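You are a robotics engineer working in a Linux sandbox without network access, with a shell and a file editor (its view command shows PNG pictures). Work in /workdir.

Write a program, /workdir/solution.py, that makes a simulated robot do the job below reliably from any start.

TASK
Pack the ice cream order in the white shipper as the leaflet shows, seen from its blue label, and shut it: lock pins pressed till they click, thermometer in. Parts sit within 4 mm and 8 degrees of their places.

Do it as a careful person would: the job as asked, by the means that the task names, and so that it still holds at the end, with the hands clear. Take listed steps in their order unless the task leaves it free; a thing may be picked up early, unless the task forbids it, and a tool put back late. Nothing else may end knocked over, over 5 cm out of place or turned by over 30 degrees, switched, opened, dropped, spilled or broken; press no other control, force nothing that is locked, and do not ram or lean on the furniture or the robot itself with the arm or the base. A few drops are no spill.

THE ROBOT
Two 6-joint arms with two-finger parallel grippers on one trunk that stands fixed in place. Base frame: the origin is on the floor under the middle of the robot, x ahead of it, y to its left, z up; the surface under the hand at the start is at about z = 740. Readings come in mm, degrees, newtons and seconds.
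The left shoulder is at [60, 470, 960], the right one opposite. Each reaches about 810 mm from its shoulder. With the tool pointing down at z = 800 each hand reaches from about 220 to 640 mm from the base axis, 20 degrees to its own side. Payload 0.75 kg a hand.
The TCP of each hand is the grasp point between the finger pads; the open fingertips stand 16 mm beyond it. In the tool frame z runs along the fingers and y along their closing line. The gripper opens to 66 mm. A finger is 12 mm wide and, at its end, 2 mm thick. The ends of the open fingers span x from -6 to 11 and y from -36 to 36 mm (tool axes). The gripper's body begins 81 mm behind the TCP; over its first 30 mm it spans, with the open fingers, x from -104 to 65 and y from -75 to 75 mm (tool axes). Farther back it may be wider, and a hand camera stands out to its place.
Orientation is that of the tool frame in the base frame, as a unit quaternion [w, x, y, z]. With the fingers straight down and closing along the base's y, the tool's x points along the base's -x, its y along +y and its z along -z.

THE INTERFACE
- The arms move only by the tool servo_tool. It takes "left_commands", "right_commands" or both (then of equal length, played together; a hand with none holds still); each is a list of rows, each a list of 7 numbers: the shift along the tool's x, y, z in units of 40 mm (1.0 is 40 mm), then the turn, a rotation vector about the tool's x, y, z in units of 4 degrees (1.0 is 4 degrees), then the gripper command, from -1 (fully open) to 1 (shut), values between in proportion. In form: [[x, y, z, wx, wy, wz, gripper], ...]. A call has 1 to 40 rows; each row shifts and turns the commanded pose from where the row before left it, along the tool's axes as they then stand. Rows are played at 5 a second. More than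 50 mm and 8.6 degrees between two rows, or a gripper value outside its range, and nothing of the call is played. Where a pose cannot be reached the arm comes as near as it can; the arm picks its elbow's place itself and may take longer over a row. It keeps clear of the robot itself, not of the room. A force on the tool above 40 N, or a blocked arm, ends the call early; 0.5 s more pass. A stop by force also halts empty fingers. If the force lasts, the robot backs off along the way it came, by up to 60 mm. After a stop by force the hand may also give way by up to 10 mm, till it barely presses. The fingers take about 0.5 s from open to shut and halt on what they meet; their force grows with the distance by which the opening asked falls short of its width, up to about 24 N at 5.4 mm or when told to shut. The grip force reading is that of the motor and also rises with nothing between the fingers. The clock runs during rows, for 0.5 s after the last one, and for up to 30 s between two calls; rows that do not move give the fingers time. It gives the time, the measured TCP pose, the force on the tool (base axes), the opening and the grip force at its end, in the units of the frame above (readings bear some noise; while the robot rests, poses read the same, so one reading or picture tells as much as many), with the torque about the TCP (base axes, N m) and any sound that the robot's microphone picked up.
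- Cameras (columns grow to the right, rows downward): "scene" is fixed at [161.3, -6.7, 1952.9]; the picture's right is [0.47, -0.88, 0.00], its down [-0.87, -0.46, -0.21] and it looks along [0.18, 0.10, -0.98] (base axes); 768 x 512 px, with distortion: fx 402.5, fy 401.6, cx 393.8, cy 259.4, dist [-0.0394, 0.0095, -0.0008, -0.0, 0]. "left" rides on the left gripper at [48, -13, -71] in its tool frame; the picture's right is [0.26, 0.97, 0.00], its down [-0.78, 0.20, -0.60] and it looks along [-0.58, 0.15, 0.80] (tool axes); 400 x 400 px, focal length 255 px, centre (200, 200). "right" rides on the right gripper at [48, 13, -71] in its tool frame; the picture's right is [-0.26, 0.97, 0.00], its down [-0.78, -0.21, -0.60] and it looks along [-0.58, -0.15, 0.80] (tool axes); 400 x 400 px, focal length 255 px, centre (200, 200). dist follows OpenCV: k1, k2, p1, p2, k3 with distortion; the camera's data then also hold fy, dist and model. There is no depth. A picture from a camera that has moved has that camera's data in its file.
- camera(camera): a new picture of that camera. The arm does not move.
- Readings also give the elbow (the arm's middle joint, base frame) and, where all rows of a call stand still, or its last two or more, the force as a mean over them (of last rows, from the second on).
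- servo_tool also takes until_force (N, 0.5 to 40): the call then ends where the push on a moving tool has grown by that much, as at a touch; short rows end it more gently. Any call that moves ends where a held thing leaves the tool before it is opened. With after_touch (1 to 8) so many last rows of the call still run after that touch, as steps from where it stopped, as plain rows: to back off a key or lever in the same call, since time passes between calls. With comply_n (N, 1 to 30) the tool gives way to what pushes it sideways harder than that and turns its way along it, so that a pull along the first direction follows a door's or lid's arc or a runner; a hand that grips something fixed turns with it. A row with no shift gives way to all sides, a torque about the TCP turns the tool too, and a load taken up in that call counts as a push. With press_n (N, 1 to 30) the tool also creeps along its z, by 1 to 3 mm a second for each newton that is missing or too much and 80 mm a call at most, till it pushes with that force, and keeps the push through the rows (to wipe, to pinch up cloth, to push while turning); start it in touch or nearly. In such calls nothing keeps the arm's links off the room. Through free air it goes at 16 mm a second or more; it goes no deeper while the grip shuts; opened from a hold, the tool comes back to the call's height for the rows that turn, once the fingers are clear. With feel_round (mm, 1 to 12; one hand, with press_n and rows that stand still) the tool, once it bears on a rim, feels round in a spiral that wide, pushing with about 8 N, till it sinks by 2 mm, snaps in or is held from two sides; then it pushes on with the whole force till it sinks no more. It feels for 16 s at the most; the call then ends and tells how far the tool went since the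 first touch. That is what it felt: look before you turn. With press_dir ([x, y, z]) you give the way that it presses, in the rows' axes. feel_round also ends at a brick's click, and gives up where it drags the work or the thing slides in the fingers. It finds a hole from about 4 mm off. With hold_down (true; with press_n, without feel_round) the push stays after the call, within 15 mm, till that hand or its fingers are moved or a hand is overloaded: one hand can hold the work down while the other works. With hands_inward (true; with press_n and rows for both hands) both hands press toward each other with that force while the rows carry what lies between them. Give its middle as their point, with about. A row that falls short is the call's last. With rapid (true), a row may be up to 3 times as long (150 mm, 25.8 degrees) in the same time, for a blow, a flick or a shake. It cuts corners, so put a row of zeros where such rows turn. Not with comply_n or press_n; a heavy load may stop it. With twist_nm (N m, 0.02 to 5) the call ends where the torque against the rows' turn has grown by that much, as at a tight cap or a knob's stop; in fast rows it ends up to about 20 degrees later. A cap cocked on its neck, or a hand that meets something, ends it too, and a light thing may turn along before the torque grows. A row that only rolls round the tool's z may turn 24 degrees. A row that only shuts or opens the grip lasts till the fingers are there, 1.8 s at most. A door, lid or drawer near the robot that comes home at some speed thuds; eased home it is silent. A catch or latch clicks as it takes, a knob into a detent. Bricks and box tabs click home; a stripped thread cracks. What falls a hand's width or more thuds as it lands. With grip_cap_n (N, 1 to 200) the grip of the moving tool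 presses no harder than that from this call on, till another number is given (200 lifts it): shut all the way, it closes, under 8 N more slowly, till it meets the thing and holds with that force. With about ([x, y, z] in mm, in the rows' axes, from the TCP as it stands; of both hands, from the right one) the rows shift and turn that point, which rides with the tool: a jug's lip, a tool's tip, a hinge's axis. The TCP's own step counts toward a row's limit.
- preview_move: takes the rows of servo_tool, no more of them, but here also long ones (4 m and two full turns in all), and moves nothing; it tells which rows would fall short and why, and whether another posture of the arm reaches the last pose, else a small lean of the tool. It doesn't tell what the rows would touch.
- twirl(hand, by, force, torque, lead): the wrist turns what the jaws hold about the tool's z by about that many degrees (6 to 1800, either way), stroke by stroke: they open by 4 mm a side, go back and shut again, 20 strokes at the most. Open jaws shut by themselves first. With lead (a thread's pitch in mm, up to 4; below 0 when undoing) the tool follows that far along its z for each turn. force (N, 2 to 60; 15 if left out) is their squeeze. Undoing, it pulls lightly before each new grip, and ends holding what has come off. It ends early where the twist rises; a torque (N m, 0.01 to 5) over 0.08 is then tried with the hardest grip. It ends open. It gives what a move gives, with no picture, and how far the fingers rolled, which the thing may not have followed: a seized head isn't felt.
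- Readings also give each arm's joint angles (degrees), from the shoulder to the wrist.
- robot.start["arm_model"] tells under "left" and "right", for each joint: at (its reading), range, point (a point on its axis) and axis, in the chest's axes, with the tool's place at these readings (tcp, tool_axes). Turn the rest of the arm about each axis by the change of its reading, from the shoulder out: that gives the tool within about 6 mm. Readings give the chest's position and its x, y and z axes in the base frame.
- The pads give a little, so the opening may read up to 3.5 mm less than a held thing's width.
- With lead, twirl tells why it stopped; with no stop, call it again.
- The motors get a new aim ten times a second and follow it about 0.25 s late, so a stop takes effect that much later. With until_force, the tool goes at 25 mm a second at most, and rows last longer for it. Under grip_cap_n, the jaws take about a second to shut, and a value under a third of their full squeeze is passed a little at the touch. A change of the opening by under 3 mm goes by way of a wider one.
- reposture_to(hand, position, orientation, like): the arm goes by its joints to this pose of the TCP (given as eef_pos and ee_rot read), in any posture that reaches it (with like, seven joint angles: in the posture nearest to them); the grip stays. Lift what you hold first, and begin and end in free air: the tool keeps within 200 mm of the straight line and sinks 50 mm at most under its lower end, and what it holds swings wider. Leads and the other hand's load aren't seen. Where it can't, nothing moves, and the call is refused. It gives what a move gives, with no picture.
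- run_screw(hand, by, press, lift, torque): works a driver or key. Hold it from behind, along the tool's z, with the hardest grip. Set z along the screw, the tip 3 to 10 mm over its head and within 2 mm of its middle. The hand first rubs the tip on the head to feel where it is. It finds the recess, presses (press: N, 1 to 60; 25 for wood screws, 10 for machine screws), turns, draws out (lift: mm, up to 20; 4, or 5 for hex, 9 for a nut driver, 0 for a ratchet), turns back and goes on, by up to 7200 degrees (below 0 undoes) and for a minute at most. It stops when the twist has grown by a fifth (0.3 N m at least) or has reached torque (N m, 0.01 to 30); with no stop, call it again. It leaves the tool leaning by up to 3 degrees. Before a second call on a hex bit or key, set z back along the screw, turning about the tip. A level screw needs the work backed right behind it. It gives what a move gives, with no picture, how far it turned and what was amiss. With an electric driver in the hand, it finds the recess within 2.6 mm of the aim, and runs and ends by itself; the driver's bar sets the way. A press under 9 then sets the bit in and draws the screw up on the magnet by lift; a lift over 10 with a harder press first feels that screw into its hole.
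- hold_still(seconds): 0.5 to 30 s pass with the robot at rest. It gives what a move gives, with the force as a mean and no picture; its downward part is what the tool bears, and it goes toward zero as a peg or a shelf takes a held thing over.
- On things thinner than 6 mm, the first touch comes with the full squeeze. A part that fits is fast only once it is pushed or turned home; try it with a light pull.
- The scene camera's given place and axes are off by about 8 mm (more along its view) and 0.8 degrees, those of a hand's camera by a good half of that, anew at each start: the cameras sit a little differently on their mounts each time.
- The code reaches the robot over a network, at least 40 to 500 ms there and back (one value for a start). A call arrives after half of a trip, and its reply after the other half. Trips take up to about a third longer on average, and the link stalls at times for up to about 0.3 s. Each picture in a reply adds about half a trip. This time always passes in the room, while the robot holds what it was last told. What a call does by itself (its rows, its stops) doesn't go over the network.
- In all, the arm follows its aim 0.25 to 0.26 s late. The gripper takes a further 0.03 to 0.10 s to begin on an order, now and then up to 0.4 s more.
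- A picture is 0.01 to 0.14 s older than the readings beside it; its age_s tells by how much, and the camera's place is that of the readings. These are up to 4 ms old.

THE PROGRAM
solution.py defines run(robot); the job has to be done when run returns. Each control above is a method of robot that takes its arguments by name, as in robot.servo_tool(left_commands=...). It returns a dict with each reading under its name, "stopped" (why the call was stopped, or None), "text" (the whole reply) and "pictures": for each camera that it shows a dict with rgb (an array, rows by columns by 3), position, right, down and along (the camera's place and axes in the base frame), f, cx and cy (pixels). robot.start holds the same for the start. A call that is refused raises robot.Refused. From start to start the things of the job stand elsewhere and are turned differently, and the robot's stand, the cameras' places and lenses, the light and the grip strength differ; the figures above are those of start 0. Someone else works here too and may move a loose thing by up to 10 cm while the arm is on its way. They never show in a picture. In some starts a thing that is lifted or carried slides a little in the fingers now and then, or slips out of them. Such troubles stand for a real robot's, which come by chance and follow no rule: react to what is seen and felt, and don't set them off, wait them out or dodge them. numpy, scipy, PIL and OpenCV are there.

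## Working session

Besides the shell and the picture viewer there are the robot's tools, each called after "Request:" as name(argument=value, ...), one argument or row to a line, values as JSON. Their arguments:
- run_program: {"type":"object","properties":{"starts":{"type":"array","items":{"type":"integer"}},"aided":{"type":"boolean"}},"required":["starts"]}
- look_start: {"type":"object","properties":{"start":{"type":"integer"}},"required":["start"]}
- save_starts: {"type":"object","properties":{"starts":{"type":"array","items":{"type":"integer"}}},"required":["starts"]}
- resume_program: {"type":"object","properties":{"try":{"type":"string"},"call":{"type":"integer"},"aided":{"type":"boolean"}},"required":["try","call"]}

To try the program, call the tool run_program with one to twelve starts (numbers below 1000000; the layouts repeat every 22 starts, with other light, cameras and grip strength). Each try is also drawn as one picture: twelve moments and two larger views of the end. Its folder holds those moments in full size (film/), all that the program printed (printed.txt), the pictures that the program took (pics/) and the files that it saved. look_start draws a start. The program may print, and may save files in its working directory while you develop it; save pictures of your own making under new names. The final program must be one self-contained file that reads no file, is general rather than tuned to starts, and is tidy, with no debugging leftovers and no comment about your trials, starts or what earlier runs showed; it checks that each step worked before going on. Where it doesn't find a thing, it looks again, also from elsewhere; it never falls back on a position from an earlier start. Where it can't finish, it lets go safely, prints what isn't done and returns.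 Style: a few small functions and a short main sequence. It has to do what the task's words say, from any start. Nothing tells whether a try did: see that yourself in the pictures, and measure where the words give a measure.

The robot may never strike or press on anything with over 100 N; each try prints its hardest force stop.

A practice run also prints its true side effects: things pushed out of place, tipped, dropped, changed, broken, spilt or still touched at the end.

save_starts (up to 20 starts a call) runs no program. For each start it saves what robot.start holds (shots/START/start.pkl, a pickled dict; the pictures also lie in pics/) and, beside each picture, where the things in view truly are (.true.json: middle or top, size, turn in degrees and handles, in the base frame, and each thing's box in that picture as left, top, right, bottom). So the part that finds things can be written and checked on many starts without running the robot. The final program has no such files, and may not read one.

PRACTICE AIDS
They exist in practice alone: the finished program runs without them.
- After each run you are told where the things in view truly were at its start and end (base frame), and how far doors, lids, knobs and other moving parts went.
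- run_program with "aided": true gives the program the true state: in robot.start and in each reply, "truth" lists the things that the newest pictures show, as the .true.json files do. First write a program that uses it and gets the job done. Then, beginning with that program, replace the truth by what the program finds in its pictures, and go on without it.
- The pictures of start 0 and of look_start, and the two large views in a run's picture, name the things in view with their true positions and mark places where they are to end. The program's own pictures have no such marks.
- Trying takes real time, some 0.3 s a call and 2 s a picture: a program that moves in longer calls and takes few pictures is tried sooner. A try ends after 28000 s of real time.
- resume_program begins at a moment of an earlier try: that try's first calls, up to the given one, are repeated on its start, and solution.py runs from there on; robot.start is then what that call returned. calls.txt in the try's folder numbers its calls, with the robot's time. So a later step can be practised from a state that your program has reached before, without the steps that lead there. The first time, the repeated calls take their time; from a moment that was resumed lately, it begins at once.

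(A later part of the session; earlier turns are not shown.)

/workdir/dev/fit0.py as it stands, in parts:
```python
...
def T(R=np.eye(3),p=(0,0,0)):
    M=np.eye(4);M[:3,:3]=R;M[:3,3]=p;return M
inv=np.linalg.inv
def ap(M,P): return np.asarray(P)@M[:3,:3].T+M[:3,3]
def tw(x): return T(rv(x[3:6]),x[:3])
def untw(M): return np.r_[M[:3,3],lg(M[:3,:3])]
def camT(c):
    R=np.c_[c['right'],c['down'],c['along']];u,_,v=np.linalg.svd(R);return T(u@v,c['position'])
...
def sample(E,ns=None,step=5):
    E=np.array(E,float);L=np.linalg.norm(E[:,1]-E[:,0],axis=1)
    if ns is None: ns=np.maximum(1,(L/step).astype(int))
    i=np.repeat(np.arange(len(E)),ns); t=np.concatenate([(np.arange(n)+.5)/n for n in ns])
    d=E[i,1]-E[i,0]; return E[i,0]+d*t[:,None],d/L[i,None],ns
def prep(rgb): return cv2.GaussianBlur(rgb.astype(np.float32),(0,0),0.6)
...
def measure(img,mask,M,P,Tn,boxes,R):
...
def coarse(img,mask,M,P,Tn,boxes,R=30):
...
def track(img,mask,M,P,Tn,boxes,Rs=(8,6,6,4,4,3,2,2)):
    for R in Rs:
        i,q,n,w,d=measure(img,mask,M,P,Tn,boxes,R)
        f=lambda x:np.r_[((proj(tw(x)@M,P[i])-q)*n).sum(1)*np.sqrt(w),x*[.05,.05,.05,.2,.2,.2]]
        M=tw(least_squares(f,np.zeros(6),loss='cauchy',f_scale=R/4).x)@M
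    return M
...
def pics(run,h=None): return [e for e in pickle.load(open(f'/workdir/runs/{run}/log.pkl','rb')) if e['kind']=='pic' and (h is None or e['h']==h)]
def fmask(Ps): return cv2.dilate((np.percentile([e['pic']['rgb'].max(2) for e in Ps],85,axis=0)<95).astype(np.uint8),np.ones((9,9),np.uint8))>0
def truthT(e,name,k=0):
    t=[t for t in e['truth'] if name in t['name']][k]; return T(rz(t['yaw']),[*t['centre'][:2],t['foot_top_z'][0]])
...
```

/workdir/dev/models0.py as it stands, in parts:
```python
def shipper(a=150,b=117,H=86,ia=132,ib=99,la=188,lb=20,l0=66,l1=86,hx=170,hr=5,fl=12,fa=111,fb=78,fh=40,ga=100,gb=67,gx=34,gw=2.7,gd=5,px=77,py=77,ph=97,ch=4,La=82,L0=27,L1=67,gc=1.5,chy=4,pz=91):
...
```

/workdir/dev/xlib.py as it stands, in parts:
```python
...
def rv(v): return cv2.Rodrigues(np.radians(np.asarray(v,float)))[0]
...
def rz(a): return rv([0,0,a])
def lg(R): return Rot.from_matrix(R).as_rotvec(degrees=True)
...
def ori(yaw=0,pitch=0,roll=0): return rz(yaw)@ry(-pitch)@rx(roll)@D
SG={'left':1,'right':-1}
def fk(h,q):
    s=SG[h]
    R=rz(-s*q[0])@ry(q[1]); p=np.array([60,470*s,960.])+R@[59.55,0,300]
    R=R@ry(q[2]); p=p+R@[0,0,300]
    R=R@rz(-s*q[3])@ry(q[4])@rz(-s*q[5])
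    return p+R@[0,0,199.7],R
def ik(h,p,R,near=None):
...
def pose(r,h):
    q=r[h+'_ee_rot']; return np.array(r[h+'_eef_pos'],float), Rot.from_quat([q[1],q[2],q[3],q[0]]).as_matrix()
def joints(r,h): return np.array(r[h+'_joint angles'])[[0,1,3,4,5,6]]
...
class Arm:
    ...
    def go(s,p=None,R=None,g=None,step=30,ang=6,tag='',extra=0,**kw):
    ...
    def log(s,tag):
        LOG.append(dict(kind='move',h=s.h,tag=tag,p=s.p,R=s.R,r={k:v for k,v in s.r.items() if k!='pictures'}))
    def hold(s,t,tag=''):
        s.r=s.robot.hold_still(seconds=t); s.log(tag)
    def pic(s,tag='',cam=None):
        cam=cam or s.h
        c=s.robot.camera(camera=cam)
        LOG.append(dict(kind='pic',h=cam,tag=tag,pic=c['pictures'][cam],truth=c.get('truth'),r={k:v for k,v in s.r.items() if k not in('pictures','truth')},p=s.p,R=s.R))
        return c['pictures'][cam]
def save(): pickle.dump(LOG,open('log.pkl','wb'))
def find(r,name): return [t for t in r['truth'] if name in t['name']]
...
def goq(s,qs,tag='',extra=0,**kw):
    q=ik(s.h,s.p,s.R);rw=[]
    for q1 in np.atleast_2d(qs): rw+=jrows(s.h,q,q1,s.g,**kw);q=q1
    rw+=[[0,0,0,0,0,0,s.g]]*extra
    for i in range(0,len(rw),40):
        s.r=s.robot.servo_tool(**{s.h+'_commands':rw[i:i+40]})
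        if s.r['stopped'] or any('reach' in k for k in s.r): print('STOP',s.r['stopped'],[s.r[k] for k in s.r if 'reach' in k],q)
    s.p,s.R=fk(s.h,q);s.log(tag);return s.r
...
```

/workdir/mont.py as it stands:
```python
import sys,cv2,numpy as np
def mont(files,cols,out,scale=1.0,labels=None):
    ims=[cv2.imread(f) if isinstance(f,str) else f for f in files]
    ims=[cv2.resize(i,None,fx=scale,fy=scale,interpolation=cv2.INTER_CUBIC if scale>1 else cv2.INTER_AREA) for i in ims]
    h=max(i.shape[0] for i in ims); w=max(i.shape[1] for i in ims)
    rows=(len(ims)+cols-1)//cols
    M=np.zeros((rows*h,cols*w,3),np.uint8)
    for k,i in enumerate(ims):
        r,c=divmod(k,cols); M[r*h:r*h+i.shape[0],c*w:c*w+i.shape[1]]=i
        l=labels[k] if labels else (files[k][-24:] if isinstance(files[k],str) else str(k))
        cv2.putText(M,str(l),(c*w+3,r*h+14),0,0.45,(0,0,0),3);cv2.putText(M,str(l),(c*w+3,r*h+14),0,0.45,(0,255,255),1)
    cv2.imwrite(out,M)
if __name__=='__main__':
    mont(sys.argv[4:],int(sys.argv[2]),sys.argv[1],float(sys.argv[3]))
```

Request:
run_program(
  starts=[7,10],
  aided=true,
)

```text
start 7: the program ran to its end; ended at 266 s after 196 calls; force stops 0; side effects: none; picture: runs/005_start7/film.png
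truly, at the start (base frame, mm): insulated shipper middle [528.0, 278.0, 788.0], turned -93.0 degrees; shipper lid middle [475.0, 617.0, 768.0], turned 1.0 degrees; slim ice brick middle [549.0, 10.0, 789.0], turned 0.0 degrees; slim ice brick middle [549.0, -40.0, 789.0], turned 0.0 degrees; slim ice brick middle [549.0, -90.0, 789.0], turned 0.0 degrees; slim ice brick middle [549.0, -140.0, 789.0], turned 0.0 degrees; strawberry ice cream cup middle [323.0, -249.0, 766.0], turned -180.0 degrees; strawberry ice cream cup middle [340.0, -110.0, 774.0], turned -3.0 degrees; chocolate ice cream cup middle [629.0, -271.0, 766.0], turned -143.0 degrees; chocolate ice cream cup middle [419.0, 10.0, 774.0], turned -90.0 degrees; pistachio ice cream cup middle [341.0, 10.0, 774.0], turned -40.0 degrees; pistachio ice cream cup middle [425.0, -110.0, 774.0], turned 97.0 degrees; long card divider middle [356.0, 290.0, 768.0], turned -90.0 degrees; short card divider middle [314.0, 368.0, 768.0], turned -90.0 degrees; short card divider middle [314.0, 212.0, 768.0], turned -90.0 degrees; dial thermometer middle [359.0, 422.0, 778.0], turned -90.0 degrees
truly, at the end (base frame, mm): insulated shipper middle [528.0, 278.0, 788.0], turned -93.0 degrees; shipper lid middle [475.0, 617.0, 768.0], turned 1.0 degrees; slim ice brick middle [549.0, 10.0, 789.0], turned 0.0 degrees; slim ice brick middle [549.0, -40.0, 789.0], turned 0.0 degrees; slim ice brick middle [549.0, -90.0, 789.0], turned 0.0 degrees; slim ice brick middle [549.0, -140.0, 789.0], turned 0.0 degrees; strawberry ice cream cup middle [323.0, -249.0, 766.0], turned -180.0 degrees; strawberry ice cream cup middle [340.0, -110.0, 774.0], turned -3.0 degrees; chocolate ice cream cup middle [629.0, -271.0,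 766.0], turned -143.0 degrees; chocolate ice cream cup middle [419.0, 10.0, 774.0], turned -90.0 degrees; pistachio ice cream cup middle [341.0, 10.0, 774.0], turned -40.0 degrees; pistachio ice cream cup middle [425.0, -110.0, 774.0], turned 97.0 degrees; long card divider middle [356.0, 290.0, 768.0], turned -90.0 degrees; short card divider middle [314.0, 368.0, 768.0], turned -90.0 degrees; short card divider middle [314.0, 212.0, 768.0], turned -90.0 degrees; dial thermometer middle [359.0, 422.0, 778.0], turned -90.0 degrees
-0.75 58.1 0.0
-0.5 50.0 0.1
-0.25 41.1 0.0
0 32.9 0.1
0.25 25.2 0.1
0.5 15.9 0.1
0.75 8.1 0.0
0.9 4.1 0.0
1 0.0 26.0

start 10: the program ran to its end; ended at 296 s after 196 calls; force stops 0; side effects: none; picture: runs/005_start10/film.png
truly, at the start (base frame, mm): insulated shipper middle [547.0, 162.0, 788.0], turned -89.0 degrees; shipper lid middle [460.0, 495.0, 768.0], turned -2.0 degrees; slim ice brick middle [567.0, -86.0, 789.0], turned 0.0 degrees; slim ice brick middle [567.0, -136.0, 789.0], turned 0.0 degrees; slim ice brick middle [567.0, -186.0, 789.0], turned 0.0 degrees; slim ice brick middle [567.0, -236.0, 789.0], turned 0.0 degrees; strawberry ice cream cup middle [501.0, -349.0, 766.0], turned 137.0 degrees; strawberry ice cream cup middle [437.0, -236.0, 774.0], turned -115.0 degrees; chocolate ice cream cup middle [327.0, -361.0, 766.0], turned -38.0 degrees; chocolate ice cream cup middle [437.0, -86.0, 774.0], turned -90.0 degrees; pistachio ice cream cup middle [359.0, -85.0, 774.0], turned -40.0 degrees; pistachio ice cream cup middle [437.0, -161.0, 774.0], turned -65.0 degrees; long card divider middle [356.0, 190.0, 768.0], turned -90.0 degrees; short card divider middle [314.0, 268.0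, 768.0], turned -90.0 degrees; short card divider middle [314.0, 112.0, 768.0], turned -90.0 degrees; dial thermometer middle [359.0, 322.0, 778.0], turned -90.0 degrees
truly, at the end (base frame, mm): insulated shipper middle [547.0, 162.0, 788.0], turned -89.0 degrees; shipper lid middle [460.0, 495.0, 768.0], turned -2.0 degrees; slim ice brick middle [567.0, -86.0, 789.0], turned 0.0 degrees; slim ice brick middle [567.0, -136.0, 789.0], turned 0.0 degrees; slim ice brick middle [567.0, -186.0, 789.0], turned 0.0 degrees; slim ice brick middle [567.0, -236.0, 789.0], turned 0.0 degrees; strawberry ice cream cup middle [501.0, -349.0, 766.0], turned 137.0 degrees; strawberry ice cream cup middle [437.0, -236.0, 774.0], turned -115.0 degrees; chocolate ice cream cup middle [327.0, -361.0, 766.0], turned -38.0 degrees; chocolate ice cream cup middle [437.0, -86.0, 774.0], turned -90.0 degrees; pistachio ice cream cup middle [359.0, -85.0, 774.0], turned -40.0 degrees; pistachio ice cream cup middle [437.0, -161.0, 774.0], turned -65.0 degrees; long card divider middle [356.0, 190.0, 768.0], turned -90.0 degrees; short card divider middle [314.0, 268.0, 768.0], turned -90.0 degrees; short card divider middle [314.0, 112.0, 768.0], turned -90.0 degrees; dial thermometer middle [359.0, 322.0, 778.0], turned -90.0 degrees
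-0.75 58.0 0.1
-0.5 50.0 0.2
-0.25 41.0 0.2
0 33.1 0.0
0.25 24.8 0.1
0.5 16.9 0.1
0.75 7.9 0.1
0.9 3.6 0.1
1 0.0 18.2
```

```bash
cd /workdir; ls -l --time-style=full-iso runs/005_start*/{solution.py,log.pkl,film.png} | awk '{print $7,$9}'
sed -i 's/^def shipper(.*/def shipper(a=150.2,b=117,H=85,ia=132.2,ib=99,la=188.2,lb=20,l0=68.3,l1=85,hx=169.2,hr=4.25,fl=18.4,fa=111.1,fb=78,fh=46,ga=99,gb=66,gx=33,gw=2.6,gd=6,px=77,py=78,ph=97.2,ch=3.1,La=80,L0=28,L1=68,gc=.7,chy=3.5,pz=91.8):/' dev/models0.py
cat > dev/f4.py <<'E'
exec(open('/workdir/dev/fit0.py').read());exec(open('/workdir/dev/models0.py').read())
run=sys.argv[1]
Ps=pics(run);mask=fmask(Ps[:36])
E,B=shipper();P,Tn,ns=sample(E);V=[]
for k,e in enumerate(Ps):
    if e['tag']=='grip': continue
    img=prep(e['pic']['rgb']);W=truthT(e,'insul');C=camT(e['pic']);M0=inv(C)@W
    M=track(img,mask,coarse(img,mask,M0,P,Tn,B,25),P,Tn,B,(6,5,4,3,3,2,2,1.5))
    i,q,n,w,d=measure(img,mask,M,P,Tn,B,2)
    V.append(dict(k=k,M=M,C=C,W=W,tag=e['tag'],r=e['r'],cmd=ik('left',e['p'],e['R']),n=len(i),inl=np.mean((abs(d)<.7)&(w>.15))))
pickle.dump(V,open(f'tmp/V{run}.pkl','wb'));print(np.array([v['inl'] for v in V[:37]]))
E
(python3 dev/f4.py 005_start7 &  python3 dev/f4.py 005_start10; wait)
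python3 -c "
exec(open('dev/xlib.py').read())
for run in ['005_start7','005_start10']:
  L=[e for e in pickle.load(open(f'runs/{run}/log.pkl','rb')) if e['kind']=='move' and e['h']=='left']
  q0=[ik('left',e['p'],e['R']) for e in L if e['tag']=='base'][0]
  print(q0,[joints(e['r'],'left')-q0 for e in L if e['tag']=='base'])
  for j in range(6): print(j,np.array([(joints(e['r'],'left')-q0)[j] for e in L if e['tag']==f'j{j}']))
  for e in L:
    if e['tag']=='hold': print(e['r']['time'],joints(e['r'],'left')-q0,e['r']['left_mean force'] if 'left_mean force' in e['r'] else e['r']['left_contact_force'])
  prev=None;A=[]
  for e in L:
    c=ik('left',e['p'],e['R'])
    if e['tag']=='rnd': A.append((c-prev,c-joints(e['r'],'left')))
    prev=c
  A=np.array(A)
  for j in range(6): print(j,[(round(float(A[m,1,j].mean()),2),round(float(A[m,1,j].std()),2)) for m in (A[:,0,j]>4,A[:,0,j]<-4)])
"
```

```text
00:00:00.000000000 runs/005_start10/film.png
14:58:44.470680672 runs/005_start10/log.pkl
14:55:18.605108934 runs/005_start10/solution.py
00:00:00.000000000 runs/005_start7/film.png
14:58:19.890681776 runs/005_start7/log.pkl
14:55:18.655716806 runs/005_start7/solution.py
[0.79 0.82 0.88 0.84 0.87 0.81 0.78 0.83 0.85 0.84 0.84 0.86 0.78 0.46 0.83 0.57 0.87 0.83 0.54 0.74 0.89 0.84 0.84 0.86 0.86 0.88 0.89 0.8  0.89 0.87 0.88 0.86 0.82
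 0.46 0.83 0.8  0.81]
[0.79 0.78 0.8  0.77 0.79 0.52 0.76 0.84 0.82 0.81 0.8  0.53 0.5  0.8  0.73 0.8  0.6  0.44 0.55 0.83 0.81 0.85 0.8  0.6  0.66 0.77 0.55 0.79 0.78 0.63 0.77 0.79 0.5
 0.57 0.78 0.78 0.81]
[ 22.52  19.94  87.91   0.    72.14 -17.48] [array([-0.42, -0.84,  0.89,  0.2 , -0.44, -0.42])]
0 [ 1.78  1.58  1.18  0.58  0.18 -1.92 -1.82 -1.02 -0.72 -0.12]
1 [ 1.06  1.16  1.16  1.16  1.16 -0.74 -0.74 -0.74 -0.74 -0.74]
2 [ 1.69  1.79  1.19  0.79  0.69 -1.11 -1.31 -1.21 -0.71 -0.01]
3 [ 1.6  1.7  1.   0.6  0.2 -1.8 -1.8 -1.2 -0.7 -0.5]
4 [ 1.36  1.66  1.56  0.86  0.06 -1.94 -2.04 -1.24 -0.94 -0.34]
5 [ 1.58  1.48  0.88  0.58 -0.02 -1.92 -1.92 -1.92 -0.92 -0.72]
188.6 [-0.12 -0.04  0.09  0.1  -0.04 -0.72] [1.86, -0.97, 1.22]
191.2 [-0.12 -0.04  0.19  0.1  -0.04 -0.72] [1.45, -0.8, 0.83]
195.8 [-0.22 -0.04  0.19  0.1  -0.14 -0.72] [0.96, -0.49, 0.69]
204.3 [-0.22 -0.04  0.29  0.1  -0.14 -0.72] [0.46, -0.2, 0.41]
220.9 [-0.22 -0.04  0.29  0.2  -0.14 -0.62] [0.11, -0.04, 0.15]
251.5 [-0.22 -0.04  0.29  0.2  -0.24 -0.62] [0.02, 0.04, 0.08]
0 [(0.16, 0.21), (-0.13, 0.19)]
1 [(0.4, 0.28), (-1.17, 0.36)]
2 [(0.38, 0.17), (-0.24, 0.37)]
3 [(0.02, 0.35), (-0.2, 0.24)]
4 [(0.09, 0.26), (-0.3, 0.23)]
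5 [(0.35, 0.25), (-0.14, 0.28)]
[ 22.52  19.94  87.91   0.    72.14 -17.48] [array([-0.52, -0.14,  0.29,  0.8 , -0.34, -0.92])]
0 [ 1.48  1.38  0.98  0.48 -0.02 -2.02 -1.72 -1.32 -0.82 -0.42]
1 [ 1.16  1.16  1.16  1.16  1.16 -0.94 -1.04 -1.04 -1.04 -0.94]
2 [ 1.89  1.89  1.29  1.29  0.89 -0.71 -0.81 -0.81 -0.41  0.29]
3 [ 2.3  2.5  1.6  1.   0.5 -1.  -1.2 -0.8 -0.3  0.1]
4 [ 1.86  1.76  1.56  0.56  0.36 -1.74 -1.74 -1.34 -0.64 -0.24]
5 [ 1.28  1.28  0.88  0.48 -0.02 -2.22 -2.22 -1.82 -1.22 -0.72]
212.7 [-0.32 -0.04  0.39  0.6  -0.14 -0.72] [-2.43, 1.09, -0.33]
215.4 [-0.32 -0.04  0.29  0.6  -0.14 -0.72] [-2.4, 0.91, -0.29]
220.2 [-0.32 -0.04  0.29  0.5  -0.14 -0.72] [-0.82, 0.37, -0.02]
228.9 [-0.32  0.06  0.29  0.5  -0.14 -0.72] [-0.64, 0.32, 0.03]
245.7 [-0.32  0.06  0.29  0.5  -0.04 -0.72] [-0.36, 0.29, 0.11]
276.4 [-0.32  0.16  0.29  0.5  -0.04 -0.72] [-0.23, 0.12, 0.03]
0 [(0.25, 0.29), (0.13, 0.21)]
1 [(0.52, 0.28), (-1.23, 0.31)]
2 [(0.21, 0.36), (-0.72, 0.32)]
3 [(-0.38, 0.21), (-0.62, 0.29)]
4 [(0.15, 0.24), (-0.34, 0.28)]
5 [(0.54, 0.32), (0.08, 0.33)]
```

```bash
cd /workdir; cat > dev/f5.py <<'E'
exec(open('/workdir/dev/fit0.py').read())
def frames(h,q):
    s=SG[h];out=[];p=np.array([60,470*s,960.]);R=np.eye(3)
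    for j,(ax,off) in enumerate([((0,0,-s),0),((0,1,0),(59.55,0,300)),((0,1,0),(0,0,300)),((0,0,-s),0),((0,1,0),0),((0,0,-s),(0,0,199.7))]):
        out.append((p,R@ax));R=R@rv(np.array(ax)*q[j])
        if off!=0:p=p+R@off
    return out,p,R
def grav(h,q):
    fr,p,R=frames(h,q);ms=[(1,.8,(fr[1][0]+2*fr[2][0])/3),(2,.75,(fr[2][0]+fr[3][0]*1.5)/2.5),(5,.85,p-R[:,2]*115+R[:,0]*3)]
    return np.array([sum(m*9.81e-3*np.cross(c-fr[j][0],[0,0,-1])@fr[j][1] for k,m,c in ms if k>=j) for j in range(6)])
for run in sys.argv[1:]:
    V=[v for v in pickle.load(open(f'tmp/V{run}.pkl','rb')) if v['inl']>.7]
    X=np.mean([inv(T(*pose(v['r'],'left')[::-1]))@v['C'] for v in V],0);u,_,w=np.linalg.svd(X[:3,:3]);X[:3,:3]=u@w
    print('mount',untw(X))
    for v in V: t=v['C']@inv(X);v['q']=ik('left',t[:3,3],t[:3,:3]);v['g']=grav('left',v['q'])
    A=[v for v in V if v['tag']=='rnd']
    def res(x,VV,feat):
        out=[]
        for v in VV:
            p,R=fk('left',v['q']+x[9:15]+feat(v,x[15:]));C=T(R,p)@X@tw(x[:6]);W=v['W']@tw([x[6],x[7],0,0,0,x[8]]);Cm=W@inv(v['M'])
            dR=lg(Cm[:3,:3]@C[:3,:3].T);c=ap(W,[[0,0,60]])
            out.append(np.r_[ap(Cm@inv(C),c)[0]-c[0],dR*5])
        return np.array(out)
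    for name,nf,feat in [('offs',0,lambda v,y:0),('grav',6,lambda v,y:y*v['g']),('scale',6,lambda v,y:y*(v['q']-[20,30,70,0,80,0])/100),('grav+scale',12,lambda v,y:y[:6]*v['g']+y[6:]*(v['q']-[20,30,70,0,80,0])/100),('grav+tanh',12,lambda v,y:y[:6]*v['g']+y[6:]*np.tanh(v['g']/.05)),('grav+lag',12,lambda v,y:y[:6]*v['g']+y[6:]*(v['cmd']-v['q'])),
        ('grav+sin',18,lambda v,y:y[:6]*v['g']+y[6:12]*np.sin(np.radians(v['q']))+y[12:]*np.cos(np.radians(v['q'])))]:
        s=least_squares(lambda x:np.r_[res(x,A,feat).ravel(),x*np.r_[[.1]*3,[.5]*3,1,1,1,[.1]*(6+nf)]],np.zeros(15+nf));r=res(s.x,A,feat)
        print(name,r.std(0)/[1,1,1,5,5,5],'\n    ',s.x[:6],s.x[6:9],s.x[9:15],s.x[15:])
        if name=='grav': keep=(s.x,feat)
    J=[v for v in V if v['tag']!='rnd'];r=res(keep[0],J,keep[1])/[1,1,1,5,5,5];print('small moves',r.mean(0),r.std(0))
E
python3 dev/f5.py 005_start7 005_start10
```

```text
mount [ 47.22 -12.2  -70.96 -31.05 -24.    72.43]
offs [0.4  0.36 0.44 0.13 0.09 0.07] 
     [-1.41  2.17 -5.5   0.28  0.27  0.1 ] [ 1.34  3.89 -0.19] [ 1.63  0.12 -0.3  -3.59 -1.12  3.18] []
grav [0.38 0.4  0.5  0.1  0.08 0.06] 
     [-1.48  1.66 -5.12  0.3   0.28  0.11] [ 1.11  3.24 -0.17] [ 1.62 -0.17 -0.55 -3.56 -1.03  3.18] [ 0.    0.02  0.08  0.41  0.29 -1.33]
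scale [0.31 0.32 0.45 0.09 0.11 0.08] 
     [-1.43  1.29 -3.61  0.31  0.28  0.11] [ 0.86  2.51 -0.14] [ 1.64 -0.22 -0.15 -3.55 -0.86  3.23] [ 0.65  0.44  0.01 -0.54 -0.32  0.13]
grav+scale [0.31 0.35 0.45 0.09 0.1  0.07] 
     [-1.41  1.28 -3.73  0.32  0.28  0.1 ] [ 0.87  2.54 -0.15] [ 1.64 -0.41 -0.26 -3.55 -0.86  3.23] [ 0.    0.03  0.02  0.56  0.15  1.28  0.59  0.23  0.09  0.05 -0.18  0.13]
grav+tanh [0.37 0.4  0.5  0.1  0.09 0.06] 
     [-1.48  1.66 -5.11  0.3   0.28  0.11] [ 1.11  3.22 -0.17] [ 1.62 -0.09 -0.27 -3.55 -1.03  3.18] [-0.    0.03  0.08  0.34  0.33  0.    0.   -0.09 -0.27  0.02 -0.01 -0.08]
grav+lag [0.35 0.39 0.49 0.09 0.09 0.06] 
     [-1.44  1.65 -5.15  0.27  0.28  0.11] [ 1.06  3.11 -0.18] [ 1.62 -0.14 -0.65 -3.55 -1.03  3.18] [-0.    0.02  0.12  0.41  0.27  0.29  0.05  0.03 -0.01  0.09 -0.02  0.06]
grav+sin [0.31 0.32 0.49 0.09 0.1  0.07] 
     [-1.39  1.35 -4.06  0.32  0.27  0.1 ] [ 0.83  2.44 -0.16] [ 1.36 -0.61 -0.37 -3.41 -0.92  3.14] [ 0.    0.    0.14  0.62 -0.11  0.7   0.35  0.31 -0.26  0.04 -0.04  0.02  0.18  0.28 -0.02 -0.15  0.19  0.12]
small moves [-0.21  0.04 -0.83 -0.09 -0.14  0.03] [0.36 0.36 0.3  0.05 0.06 0.07]
mount [ 49.19 -12.68 -71.16 -31.13 -24.02  72.52]
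offs [0.25 0.29 0.31 0.07 0.1  0.06] 
     [-2.7   4.48  7.69  0.3  -0.05  0.14] [ 0.4   0.67 -0.39] [-0.78 -0.02 -0.1   2.48 -0.53 -1.22] []
grav [0.25 0.29 0.31 0.06 0.09 0.06] 
     [-2.66  4.57  7.68  0.3  -0.05  0.14] [ 0.57  0.93 -0.4 ] [-0.78  0.12  0.06  2.47 -0.51 -1.24] [-0.   -0.01 -0.06 -0.09  0.04  0.47]
scale [0.25 0.29 0.29 0.06 0.09 0.06] 
     [-2.64  4.46  8.15  0.3  -0.05  0.13] [ 0.48  0.81 -0.39] [-0.79 -0.01 -0.18  2.47 -0.47 -1.21] [0.17 0.09 0.16 0.06 0.03 0.05]
grav+scale [0.21 0.31 0.3  0.05 0.09 0.06] 
     [-2.61  4.51  8.02  0.31 -0.05  0.14] [ 0.44  0.74 -0.4 ] [-0.79  0.15  0.36  2.46 -0.5  -1.22] [ 0.   -0.02 -0.13  0.42  0.04  2.21  0.18  0.18  0.02  0.54 -0.06  0.07]
grav+tanh [0.24 0.29 0.31 0.06 0.09 0.06] 
     [-2.66  4.57  7.68  0.3  -0.05  0.14] [ 0.57  0.94 -0.4 ] [-0.78  0.06  0.03  2.47 -0.52 -1.24] [-0.   -0.01 -0.06 -0.1   0.11 -0.03 -0.    0.06  0.03  0.   -0.01  0.04]
grav+lag [0.23 0.29 0.3  0.06 0.09 0.06] 
     [-2.65  4.6   7.7   0.29 -0.04  0.14] [ 0.56  0.92 -0.4 ] [-0.77  0.13  0.04  2.5  -0.51 -1.24] [ 0.   -0.01 -0.06 -0.06  0.03  0.94 -0.02  0.01  0.    0.07 -0.01  0.02]
grav+sin [0.19 0.3  0.3  0.05 0.08 0.06] 
     [-2.59  4.54  8.08  0.31 -0.06  0.13] [ 0.42  0.71 -0.41] [-0.81  0.55 -0.2   2.57 -0.62 -1.26] [-0.   -0.17  0.02  0.31 -0.12  2.66  0.13  1.07  0.01  0.24  0.12  0.05 -0.03  0.27 -0.02 -0.12  0.1   0.06]
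small moves [ 0.08 -0.2  -0.65 -0.03 -0.31  0.04] [0.19 0.14 0.6  0.02 0.37 0.02]
```

```bash
cd /workdir
cat > dev/e3.py <<'E'
def run(robot):
    L=Arm(robot,'left');L.log('start')
    p0=np.array([540,350,900.]);R0=ori(-60,0)
    q0=ik('left',p0,R0)
    L.goq(q0,'base',extra=2)
    for ax,st in((1,.4),(0,.6)):
        for k in list(range(1,13))+list(range(11,-1,-1)):
            L.go(p0+np.eye(3)[ax]*st*k,R0,tag=f'ramp{ax}',extra=1)
    rng=np.random.default_rng(0)
    w=np.array([.2,.9,.4,.2,.25,.25])
    for mode in range(4):
        for k in range(6):
            q1=q0+rng.normal(size=6)*2
            L.goq(q1,'away')
            if mode==0: L.goq(q0,'m0',extra=1)
            if mode==1: L.goq([q0+w*a for a in(3,3,-2.5,-2.5,2,2,-1.6,-1.6,1.3,1.3,-1.1,-1.1,0)],'m1')
            if mode==2: L.goq([q0-w*a for a in(4,4,3,2,1,0,-1,-1,-1,0)],'m2')
            if mode==3: L.goq([q0-w*a for a in(4,4,-1,-1,-1,0)],'m3')
    for t in(1,2,4,8,16): L.hold(t,'hold')
    t=find(robot.start,'insulated')[0];c=np.array(t['centre']);a=t['yaw']+90
    g=c+rz(a)@[-108,0,0];g[2]=815
    def rep(tag):
        t=find(L.r,'insulated')[0];print(tag,t['centre'],t['yaw'],t['tilt'],pose(L.r,'left')[0],L.p,L.r['left_contact_force'],L.r['left_grip_width'],L.r['left_finger_force'])
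    L.g=-.5;L.goq(ik('left',g+[0,0,70],ori(a-90)));L.go(g,step=15);rep('at');L.go(g=1,extra=3);rep('grip');L.pic('grip')
    L.go(L.p+[40,0,0],step=8);rep('push')
    L.go(L.p+[0,60,0],step=8);rep('side');L.pic('side')
    L.go(L.p+[0,0,8],step=4);rep('lift8')
    L.go(L.p+[0,0,40],step=5);rep('lift');L.hold(10);rep('hold');L.pic('lift');L.pic('lift','scene')
    L.go(L.p+[40,-60,0],ori(a-90+35),step=8,ang=3);rep('turn')
    L.go(L.p+[0,0,-48],step=5);rep('down');L.go(g=-.5,extra=2);L.go(L.p+[-20,0,70]);rep('end')
    save()
E
cat dev/xlib.py dev/e3.py > solution.py
```

```text
(no output)
```

Request:
run_program(
  starts=[13],
  aided=true,
)

```text
start 13: the program ran to its end; ended at 227 s after 118 calls; force stops 0; side effects: none; picture: runs/006_start13/film.png
truly, at the start (base frame, mm): insulated shipper middle [535.0, 262.0, 788.0], turned -93.0 degrees; shipper lid middle [477.0, 649.0, 768.0], turned 7.0 degrees; slim ice brick middle [549.0, 10.0, 789.0], turned 0.0 degrees; slim ice brick middle [549.0, -40.0, 789.0], turned 0.0 degrees; slim ice brick middle [549.0, -90.0, 789.0], turned 0.0 degrees; slim ice brick middle [549.0, -140.0, 789.0], turned 0.0 degrees; strawberry ice cream cup middle [277.0, -203.0, 766.0], turned 94.0 degrees; strawberry ice cream cup middle [596.0, -259.0, 766.0], turned 38.0 degrees; chocolate ice cream cup middle [455.0, -214.0, 766.0], turned 16.0 degrees; chocolate ice cream cup middle [419.0, 10.0, 774.0], turned -90.0 degrees; pistachio ice cream cup middle [341.0, 10.0, 774.0], turned -40.0 degrees; pistachio ice cream cup middle [424.0, -103.0, 774.0], turned -62.0 degrees; long card divider middle [356.0, 290.0, 768.0], turned -90.0 degrees; short card divider middle [314.0, 368.0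, 768.0], turned -90.0 degrees; short card divider middle [314.0, 212.0, 768.0], turned -90.0 degrees; dial thermometer middle [359.0, 422.0, 778.0], turned -90.0 degrees
truly, at the end (base frame, mm): insulated shipper middle [596.0, 330.0, 788.0], turned -54.0 degrees; shipper lid middle [477.0, 649.0, 768.0], turned 7.0 degrees; slim ice brick middle [549.0, 10.0, 789.0], turned 0.0 degrees; slim ice brick middle [549.0, -40.0, 789.0], turned 0.0 degrees; slim ice brick middle [549.0, -90.0, 789.0], turned 0.0 degrees; slim ice brick middle [549.0, -140.0, 789.0], turned 0.0 degrees; strawberry ice cream cup middle [277.0, -203.0, 766.0], turned 94.0 degrees; strawberry ice cream cup middle [596.0, -259.0, 766.0], turned 38.0 degrees; chocolate ice cream cup middle [455.0, -214.0, 766.0], turned 16.0 degrees; chocolate ice cream cup middle [419.0, 10.0, 774.0], turned -90.0 degrees; pistachio ice cream cup middle [341.0, 10.0, 774.0], turned -40.0 degrees; pistachio ice cream cup middle [424.0, -103.0, 774.0], turned -62.0 degrees; long card divider middle [356.0, 290.0, 768.0], turned -90.0 degrees; short card divider middle [314.0, 368.0, 768.0], turned -90.0 degrees; short card divider middle [314.0, 212.0, 768.0], turned -90.0 degrees; dial thermometer middle [359.0, 422.0, 778.0], turned -90.0 degrees
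at [535.0, 262.0, 788.0] -93.0 0 [431.4 267.5 823.3] [427.15 267.65 815.  ] [0.9, -1.3, 1.9] 50.0 0.0
grip [537.0, 262.0, 788.0] -93.0 0 [429.2 267.3 821.5] [427.15 267.65 815.  ] [-2.0, 0.4, 7.5] 18.5 22.5
push [569.0, 262.0, 788.0] -92.0 0 [461.3 264.1 821.1] [467.15 267.65 815.  ] [-15.9, 4.2, 7.7] 18.1 22.9
side [577.0, 308.0, 788.0] -92.0 0 [469.  310.9 820.8] [467.15 327.65 815.  ] [6.4, -13.1, 10.3] 17.9 23.0
lift8 [577.0, 315.0, 788.0] -92.0 0 [468.6 317.6 820.8] [467.15 327.65 823.  ] [6.2, -7.7, 2.0] 17.9 22.9
lift [563.0, 331.0, 797.0] -90.0 5 [457.7 329.7 840. ] [467.15 327.65 863.  ] [0.7, 0.1, -9.4] 18.1 23.2
hold [565.0, 331.0, 799.0] -90.0 7 [460.7 329.1 844.7] [467.15 327.65 863.  ] [1.1, 0.0, -7.6] 18.5 22.8
turn [587.0, 332.0, 808.0] -54.0 9 [503.4 270.7 858.6] [507.15 267.65 863.  ] [-8.8, 4.3, -6.4] 19.5 22.7
down [596.0, 330.0, 788.0] -54.0 0 [508.6 265.9 822.1] [507.15 267.65 815.  ] [-0.3, -1.9, 6.9] 17.9 23.1
end [596.0, 330.0, 788.0] -54.0 0 [488.6 271.  872.5] [487.15 267.65 885.  ] [6.5, -3.8, -1.8] 49.9 0.1
```

```bash
cd /workdir; python3 -c "
exec(open('dev/xlib.py').read())
import glob
for run in sorted(glob.glob('runs/*'))[-1:]:
  L=[e for e in pickle.load(open(f'{run}/log.pkl','rb')) if e['kind']=='move' and e['h']=='left']
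  p0=np.array([540,350,900.])
  for ax in (1,0):
    A=np.array([pose(e['r'],'left')[0]-p0 for e in L if e['tag']==f'ramp{ax}']); print(np.array2string(A.T,precision=1))
  for m in ['m0','m1','m2','m3','hold']:
    A=np.array([np.r_[pose(e['r'],'left')[0]-p0,joints(e['r'],'left')-ik('left',e['p'],e['R'])] for e in L if e['tag']==m]); print(m,A.mean(0),A.std(0))
  print(A)
"
```

```text
[[-1.4 -0.9 -0.8 -0.5 -0.4 -0.3 -0.3 -0.1 -0.1 -0.1  0.   0.3  0.3  0.3  0.4  0.4  0.4  0.3  0.3  0.2  0.1  0.   0.   0.1]
 [-0.3  0.3  0.3  1.2  1.2  1.4  1.5  1.9  2.   2.1  2.2  3.8  3.9  3.9  3.8  3.8  3.7  3.6  3.6  3.5  2.5  2.4  2.3  1.8]
 [ 4.9  4.1  4.   4.1  4.   3.8  3.6  3.3  3.2  3.   2.9  2.7  2.5  2.5  2.4  2.3  2.2  2.1  2.   1.9  1.6  1.5  1.4  1.6]]
[[ 0.2  0.7  0.6  1.8  2.   2.7  2.9  3.9  4.2  4.4  4.6  4.8  5.   5.2  5.3  5.3  5.3  5.1  4.9  4.1  3.2  1.9  1.7  0.4]
 [ 1.4  1.2  0.1 -0.1 -0.2 -0.5 -0.6 -0.6 -0.6 -0.7 -0.9 -0.9 -1.  -0.8 -0.8 -0.8 -0.8 -0.7 -0.7 -0.7 -0.4 -0.2 -0.2  0.1]
 [ 1.6  2.8  3.7  3.6  3.8  3.4  3.1  3.2  3.4  3.5  3.5  3.6  3.6  3.6  3.6  3.5  3.4  3.1  2.9  1.6  0.1 -1.7 -1.9 -3.5]]
m0 [ 0.25 -1.   -9.37  0.08  1.36 -0.46  0.12  0.1   0.01] [2.04 1.14 2.5  0.16 0.3  0.5  0.11 0.21 0.18]
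m1 [-0.85  0.82 -4.97 -0.12  0.49  0.15  0.08 -0.1  -0.19] [0.84 0.52 0.6  0.07 0.2  0.29 0.04 0.13 0.18]
m2 [-1.95 -0.43 -2.83 -0.02  0.19  0.24  0.3   0.12 -0.04] [0.43 0.32 0.62 0.04 0.13 0.14 0.06 0.08 0.12]
m3 [-1.48  0.62 -1.93 -0.1   0.09  0.22  0.17  0.14 -0.05] [0.72 0.9  0.79 0.09 0.12 0.31 0.07 0.17 0.22]
hold [-0.26  1.32 -1.96 -0.22  0.25 -0.05  0.16  0.2  -0.42] [0.37 0.5  0.48 0.1  0.05 0.1  0.08 0.12 0.1 ]
[[-0.9   1.1  -2.   -0.14  0.19 -0.01  0.1   0.22 -0.34]
 [-0.4   0.8  -1.6  -0.14  0.29 -0.11  0.1   0.32 -0.34]
 [ 0.1   0.9  -1.3  -0.14  0.29 -0.21  0.1   0.32 -0.34]
 [ 0.1   1.7  -2.2  -0.34  0.29 -0.01  0.2   0.12 -0.54]
 [-0.2   2.1  -2.7  -0.34  0.19  0.09  0.3   0.02 -0.54]]
```

```bash
cd /workdir
cat > dev/e4.py <<'E'
def run(robot):
    L=Arm(robot,'left');L.log('start')
    for k in range(6): L.hold(2,'h0')
    p0=np.array([540,350,900.]);R0=ori(-60,0)
    q0=ik('left',p0,R0)
    L.goq(q0,'base',extra=2)
    for k in range(14): L.hold(3,'h1')
    for k in range(10): L.go(tag='z',extra=2)
    for k in range(1,17): L.goq(q0+[k*.05,0,0,0,0,0],tag='r1',extra=2)
    for k in range(1,13): L.goq(q0+[.8,-k*.15,0,0,0,0],tag='r2',extra=2)
    q=Rot.from_matrix(R0).as_quat()
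    for k in range(3):
        L.r=robot.reposture_to(hand='left',position=list(p0),orientation=[q[3],q[0],q[1],q[2]]);L.p,L.R=p0,R0;L.log('rep');L.hold(20,'reph')
    save()
E
cat dev/xlib.py dev/e4.py > solution.py
```

```text
(no output)
```

Request:
run_program(
  starts=[13],
)

```text
start 13: the program ran to its end; ended at 195 s after 65 calls; force stops 0; side effects: none; picture: runs/007_start13/film.png
truly, at the start (base frame, mm): insulated shipper middle [535.0, 262.0, 788.0], turned -93.0 degrees; shipper lid middle [477.0, 649.0, 768.0], turned 7.0 degrees; slim ice brick middle [549.0, 10.0, 789.0], turned 0.0 degrees; slim ice brick middle [549.0, -40.0, 789.0], turned 0.0 degrees; slim ice brick middle [549.0, -90.0, 789.0], turned 0.0 degrees; slim ice brick middle [549.0, -140.0, 789.0], turned 0.0 degrees; strawberry ice cream cup middle [277.0, -203.0, 766.0], turned 94.0 degrees; strawberry ice cream cup middle [596.0, -259.0, 766.0], turned 38.0 degrees; chocolate ice cream cup middle [455.0, -214.0, 766.0], turned 16.0 degrees; chocolate ice cream cup middle [419.0, 10.0, 774.0], turned -90.0 degrees; pistachio ice cream cup middle [341.0, 10.0, 774.0], turned -40.0 degrees; pistachio ice cream cup middle [424.0, -103.0, 774.0], turned -62.0 degrees; long card divider middle [356.0, 290.0, 768.0], turned -90.0 degrees; short card divider middle [314.0, 368.0, 768.0], turned -90.0 degrees; short card divider middle [314.0, 212.0, 768.0], turned -90.0 degrees; dial thermometer middle [359.0, 422.0, 778.0], turned -90.0 degrees
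truly, at the end (base frame, mm): insulated shipper middle [535.0, 262.0, 788.0], turned -93.0 degrees; shipper lid middle [477.0, 649.0, 768.0], turned 7.0 degrees; slim ice brick middle [549.0, 10.0, 789.0], turned 0.0 degrees; slim ice brick middle [549.0, -40.0, 789.0], turned 0.0 degrees; slim ice brick middle [549.0, -90.0, 789.0], turned 0.0 degrees; slim ice brick middle [549.0, -140.0, 789.0], turned 0.0 degrees; strawberry ice cream cup middle [277.0, -203.0, 766.0], turned 94.0 degrees; strawberry ice cream cup middle [596.0, -259.0, 766.0], turned 38.0 degrees; chocolate ice cream cup middle [455.0, -214.0, 766.0], turned 16.0 degrees; chocolate ice cream cup middle [419.0, 10.0, 774.0], turned -90.0 degrees; pistachio ice cream cup middle [341.0, 10.0, 774.0], turned -40.0 degrees; pistachio ice cream cup middle [424.0, -103.0, 774.0], turned -62.0 degrees; long card divider middle [356.0, 290.0, 768.0], turned -90.0 degrees; short card divider middle [314.0, 212.0, 768.0], turned -90.0 degrees; dial thermometer middle [359.0, 422.0, 778.0], turned -90.0 degrees; lock pin middle [266.0, 31.0, 763.0], turned 90.0 degrees
```

```bash
cd /workdir; python3 -c "
exec(open('dev/xlib.py').read())
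import glob
for run in sorted(glob.glob('runs/*'))[-1:]:
  L=[e for e in pickle.load(open(f'{run}/log.pkl','rb')) if e['kind']=='move' and e['h']=='left']
  f=lambda a:' '.join('%.1f'%v for v in a)
  for e in L:
    r=e['r'];print(e['tag'],r['time'],'|',f(pose(r,'left')[0]-e['p']),'|',f(joints(r,'left')-ik('left',e['p'],e['R'])),'|',f(r.get('left_mean force',r['left_contact_force'])))
"
```

```text
start 0.0 | 0.0 0.0 0.0 | -0.0 0.0 0.0 0.1 0.2 -0.1 | 0.0 -0.3 0.0
h0 2.7 | -0.1 0.0 -0.1 | -0.0 0.0 0.0 0.1 0.2 -0.1 | 0.4 -0.1 0.4
h0 5.6 | -0.1 0.0 -0.1 | -0.0 0.0 0.0 0.1 0.1 -0.1 | 0.2 0.1 0.2
h0 8.4 | -0.1 0.0 -0.1 | -0.0 0.0 0.0 0.1 0.1 -0.1 | 0.2 -0.1 0.3
h0 11.2 | -0.1 0.0 -0.2 | -0.0 0.0 0.0 0.1 0.1 -0.1 | 0.1 0.0 0.2
h0 14.1 | -0.1 0.0 -0.2 | -0.0 0.0 0.0 0.1 0.1 -0.1 | 0.0 -0.1 0.2
h0 16.9 | -0.1 0.0 -0.2 | -0.0 0.0 0.0 0.1 0.1 -0.1 | 0.1 0.1 -0.0
base 20.0 | -1.7 -0.8 3.9 | 0.1 -0.5 0.1 0.1 0.5 -0.0 | -6.3 1.5 -0.4
h1 23.8 | -1.1 -0.7 3.9 | 0.1 -0.4 -0.0 0.1 0.4 -0.0 | -3.6 0.7 0.6
h1 27.6 | -0.7 -0.6 3.7 | 0.1 -0.4 -0.1 0.2 0.4 -0.0 | -2.8 0.7 0.6
h1 31.5 | -0.5 -0.6 3.2 | -0.0 -0.3 -0.1 0.2 0.3 -0.0 | -2.4 0.4 0.6
h1 35.3 | -0.3 -0.5 2.9 | -0.0 -0.3 -0.1 0.2 0.3 -0.0 | -2.0 0.5 0.7
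h1 39.2 | -0.2 -0.6 2.7 | -0.0 -0.2 -0.1 0.2 0.3 -0.0 | -1.7 0.5 0.7
h1 43.0 | -0.2 -0.5 2.4 | -0.0 -0.2 -0.1 0.2 0.3 -0.0 | -1.4 0.2 0.6
h1 46.9 | -0.1 -0.4 2.2 | -0.0 -0.1 -0.1 0.2 0.3 -0.0 | -1.2 0.2 0.5
h1 50.7 | -0.1 -0.4 1.9 | -0.0 -0.1 -0.1 0.2 0.3 -0.0 | -1.3 0.2 0.4
h1 54.5 | -0.1 -0.4 1.7 | -0.0 -0.1 -0.1 0.2 0.3 -0.0 | -1.1 0.2 0.2
h1 58.4 | -0.2 -0.4 1.3 | -0.0 -0.1 -0.2 0.2 0.3 -0.0 | -1.1 0.1 0.4
h1 62.2 | -0.2 -0.3 1.1 | -0.0 -0.0 -0.2 0.2 0.3 -0.0 | -0.7 0.3 0.4
h1 66.1 | -0.2 -0.3 0.9 | -0.0 -0.0 -0.2 0.2 0.2 -0.0 | -0.8 0.2 0.4
h1 69.9 | -0.2 -0.3 0.6 | -0.0 -0.0 -0.2 0.2 0.2 -0.0 | -0.7 0.0 0.3
h1 73.8 | -0.3 -0.3 0.5 | -0.0 -0.0 -0.2 0.2 0.2 -0.0 | -0.7 0.2 0.1
z 75.2 | -0.3 -0.3 0.4 | -0.0 -0.0 -0.2 0.2 0.2 -0.1 | -0.8 0.3 0.1
z 76.7 | -0.3 -0.3 0.4 | -0.0 -0.0 -0.2 0.2 0.2 -0.1 | -0.7 0.3 0.4
z 78.1 | -0.3 -0.3 0.3 | -0.0 0.1 -0.2 0.3 0.2 -0.1 | -0.7 -0.2 0.3
z 79.6 | -0.3 -0.3 0.3 | -0.0 0.1 -0.2 0.3 0.2 -0.1 | -0.7 0.3 0.2
z 81.0 | -0.3 -0.3 0.2 | -0.0 0.1 -0.2 0.3 0.2 -0.1 | -0.5 0.1 0.4
z 82.5 | -0.3 -0.3 0.2 | -0.0 0.1 -0.2 0.3 0.2 -0.1 | -0.5 -0.0 0.1
z 83.9 | -0.3 -0.3 0.1 | -0.0 0.1 -0.2 0.3 0.2 -0.1 | -0.6 0.2 0.1
z 85.3 | -0.3 -0.3 0.1 | -0.0 0.1 -0.2 0.3 0.2 -0.1 | -0.4 0.1 0.1
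z 86.8 | -0.2 -0.3 0.2 | -0.0 0.1 -0.2 0.3 0.2 -0.1 | -0.5 0.2 -0.0
z 88.2 | -0.2 -0.3 0.2 | -0.0 0.1 -0.2 0.3 0.2 -0.1 | -0.5 -0.1 0.4
r1 89.7 | -0.1 0.1 0.1 | -0.1 0.1 -0.2 0.3 0.2 -0.1 | -0.5 0.6 0.1
r1 91.1 | 0.0 0.5 0.1 | -0.1 0.1 -0.2 0.3 0.2 -0.1 | -0.4 -0.1 0.2
r1 92.6 | 0.1 0.9 0.1 | -0.2 0.1 -0.2 0.3 0.2 -0.1 | -0.8 0.0 0.7
r1 94.0 | 0.1 0.5 -0.2 | -0.1 0.1 -0.2 0.3 0.2 -0.1 | -1.9 0.7 0.3
r1 95.5 | 0.2 0.6 -0.2 | -0.2 0.1 -0.2 0.3 0.2 -0.1 | 0.8 0.1 0.7
r1 96.9 | 0.2 0.9 -0.4 | -0.2 0.1 -0.1 0.3 0.2 -0.1 | 0.5 0.1 0.6
r1 98.4 | 0.1 1.3 -0.5 | -0.3 0.1 -0.1 0.3 0.2 -0.1 | 1.5 -0.1 0.7
r1 99.8 | -0.3 0.4 -0.3 | -0.1 0.1 -0.1 0.3 0.2 -0.1 | -0.2 0.4 -0.2
r1 101.3 | -0.2 0.8 -0.3 | -0.2 0.1 -0.1 0.3 0.2 -0.1 | -0.7 0.0 -0.5
r1 102.7 | -0.2 1.1 -0.4 | -0.2 0.1 -0.1 0.3 0.2 -0.1 | -0.5 0.6 -0.3
r1 104.2 | -0.0 1.0 -0.6 | -0.3 0.1 -0.1 0.3 0.2 -0.1 | -1.8 0.7 -0.1
r1 105.6 | -0.0 1.1 -0.5 | -0.2 0.2 -0.1 0.3 0.2 -0.1 | -1.3 0.9 -0.2
r1 107.0 | 0.1 1.4 -0.5 | -0.3 0.2 -0.2 0.3 0.3 -0.1 | -0.9 0.4 0.2
r1 108.5 | -0.1 1.1 -0.2 | -0.2 0.2 -0.2 0.3 0.3 -0.1 | -4.6 1.8 -0.7
r1 109.9 | 0.2 1.3 -0.0 | -0.3 0.2 -0.2 0.3 0.3 -0.1 | -4.5 1.5 -0.9
r1 111.4 | 0.1 0.9 0.1 | -0.2 0.2 -0.3 0.3 0.4 -0.1 | -3.5 1.2 -0.6
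r2 112.8 | -0.1 0.6 -1.0 | -0.1 0.3 -0.3 0.3 0.5 -0.1 | -3.1 1.0 -1.1
r2 114.2 | 0.3 0.3 -2.6 | -0.0 0.5 -0.3 0.1 0.3 -0.0 | 3.7 -0.9 0.8
r2 115.7 | 0.1 0.2 -3.9 | -0.0 0.6 -0.3 0.1 0.3 -0.0 | 1.0 0.1 -0.5
r2 117.1 | -0.1 0.2 -5.1 | -0.0 0.8 -0.3 0.1 0.3 -0.0 | 0.1 0.1 -1.1
r2 118.6 | 0.1 0.1 -7.0 | -0.0 0.9 -0.2 0.1 0.0 -0.0 | 4.0 -0.8 -0.2
r2 120.0 | -0.3 0.1 -8.3 | -0.0 1.0 -0.1 0.1 0.0 -0.0 | 3.4 -0.5 -0.6
r2 121.5 | -0.9 0.2 -9.3 | -0.0 1.1 -0.1 0.1 0.1 -0.0 | 1.6 -0.6 -1.5
r2 122.9 | -1.4 0.4 -10.2 | -0.0 1.3 -0.1 0.1 0.3 -0.0 | 1.7 -0.5 -1.5
r2 124.3 | -1.6 0.2 -11.6 | -0.0 1.3 -0.1 0.2 0.2 -0.0 | 7.2 -1.9 -0.6
r2 125.8 | -1.8 0.2 -12.7 | -0.0 1.5 -0.0 0.2 0.2 -0.0 | 3.2 -1.0 -1.8
r2 127.2 | -1.9 0.3 -13.5 | -0.0 1.6 -0.1 0.2 0.2 -0.0 | 0.9 -0.7 -2.1
r2 128.7 | -1.8 0.8 -14.3 | -0.0 1.7 -0.1 0.0 0.2 -0.0 | 4.5 -1.0 -1.6
rep 129.8 | -1.0 -1.2 -1.6 | 0.2 0.2 -0.1 0.1 0.2 -0.1 | 0.0 -0.5 2.0
reph 150.6 | -2.0 0.2 -6.0 | 0.1 0.6 0.2 0.0 0.1 -0.1 | -1.1 0.1 1.2
rep 151.7 | -2.0 0.2 -6.1 | 0.1 0.6 0.2 0.0 0.1 -0.1 | -2.1 -0.1 0.2
reph 172.5 | -2.3 0.4 -8.1 | -0.0 0.8 0.2 0.0 0.1 -0.1 | -1.2 0.2 0.6
rep 173.6 | -2.3 0.4 -8.1 | -0.0 0.8 0.2 0.0 0.1 -0.1 | -1.9 0.2 1.2
reph 194.4 | -2.3 0.4 -9.0 | -0.0 1.0 0.2 0.0 0.1 -0.2 | -0.9 0.2 0.3
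```

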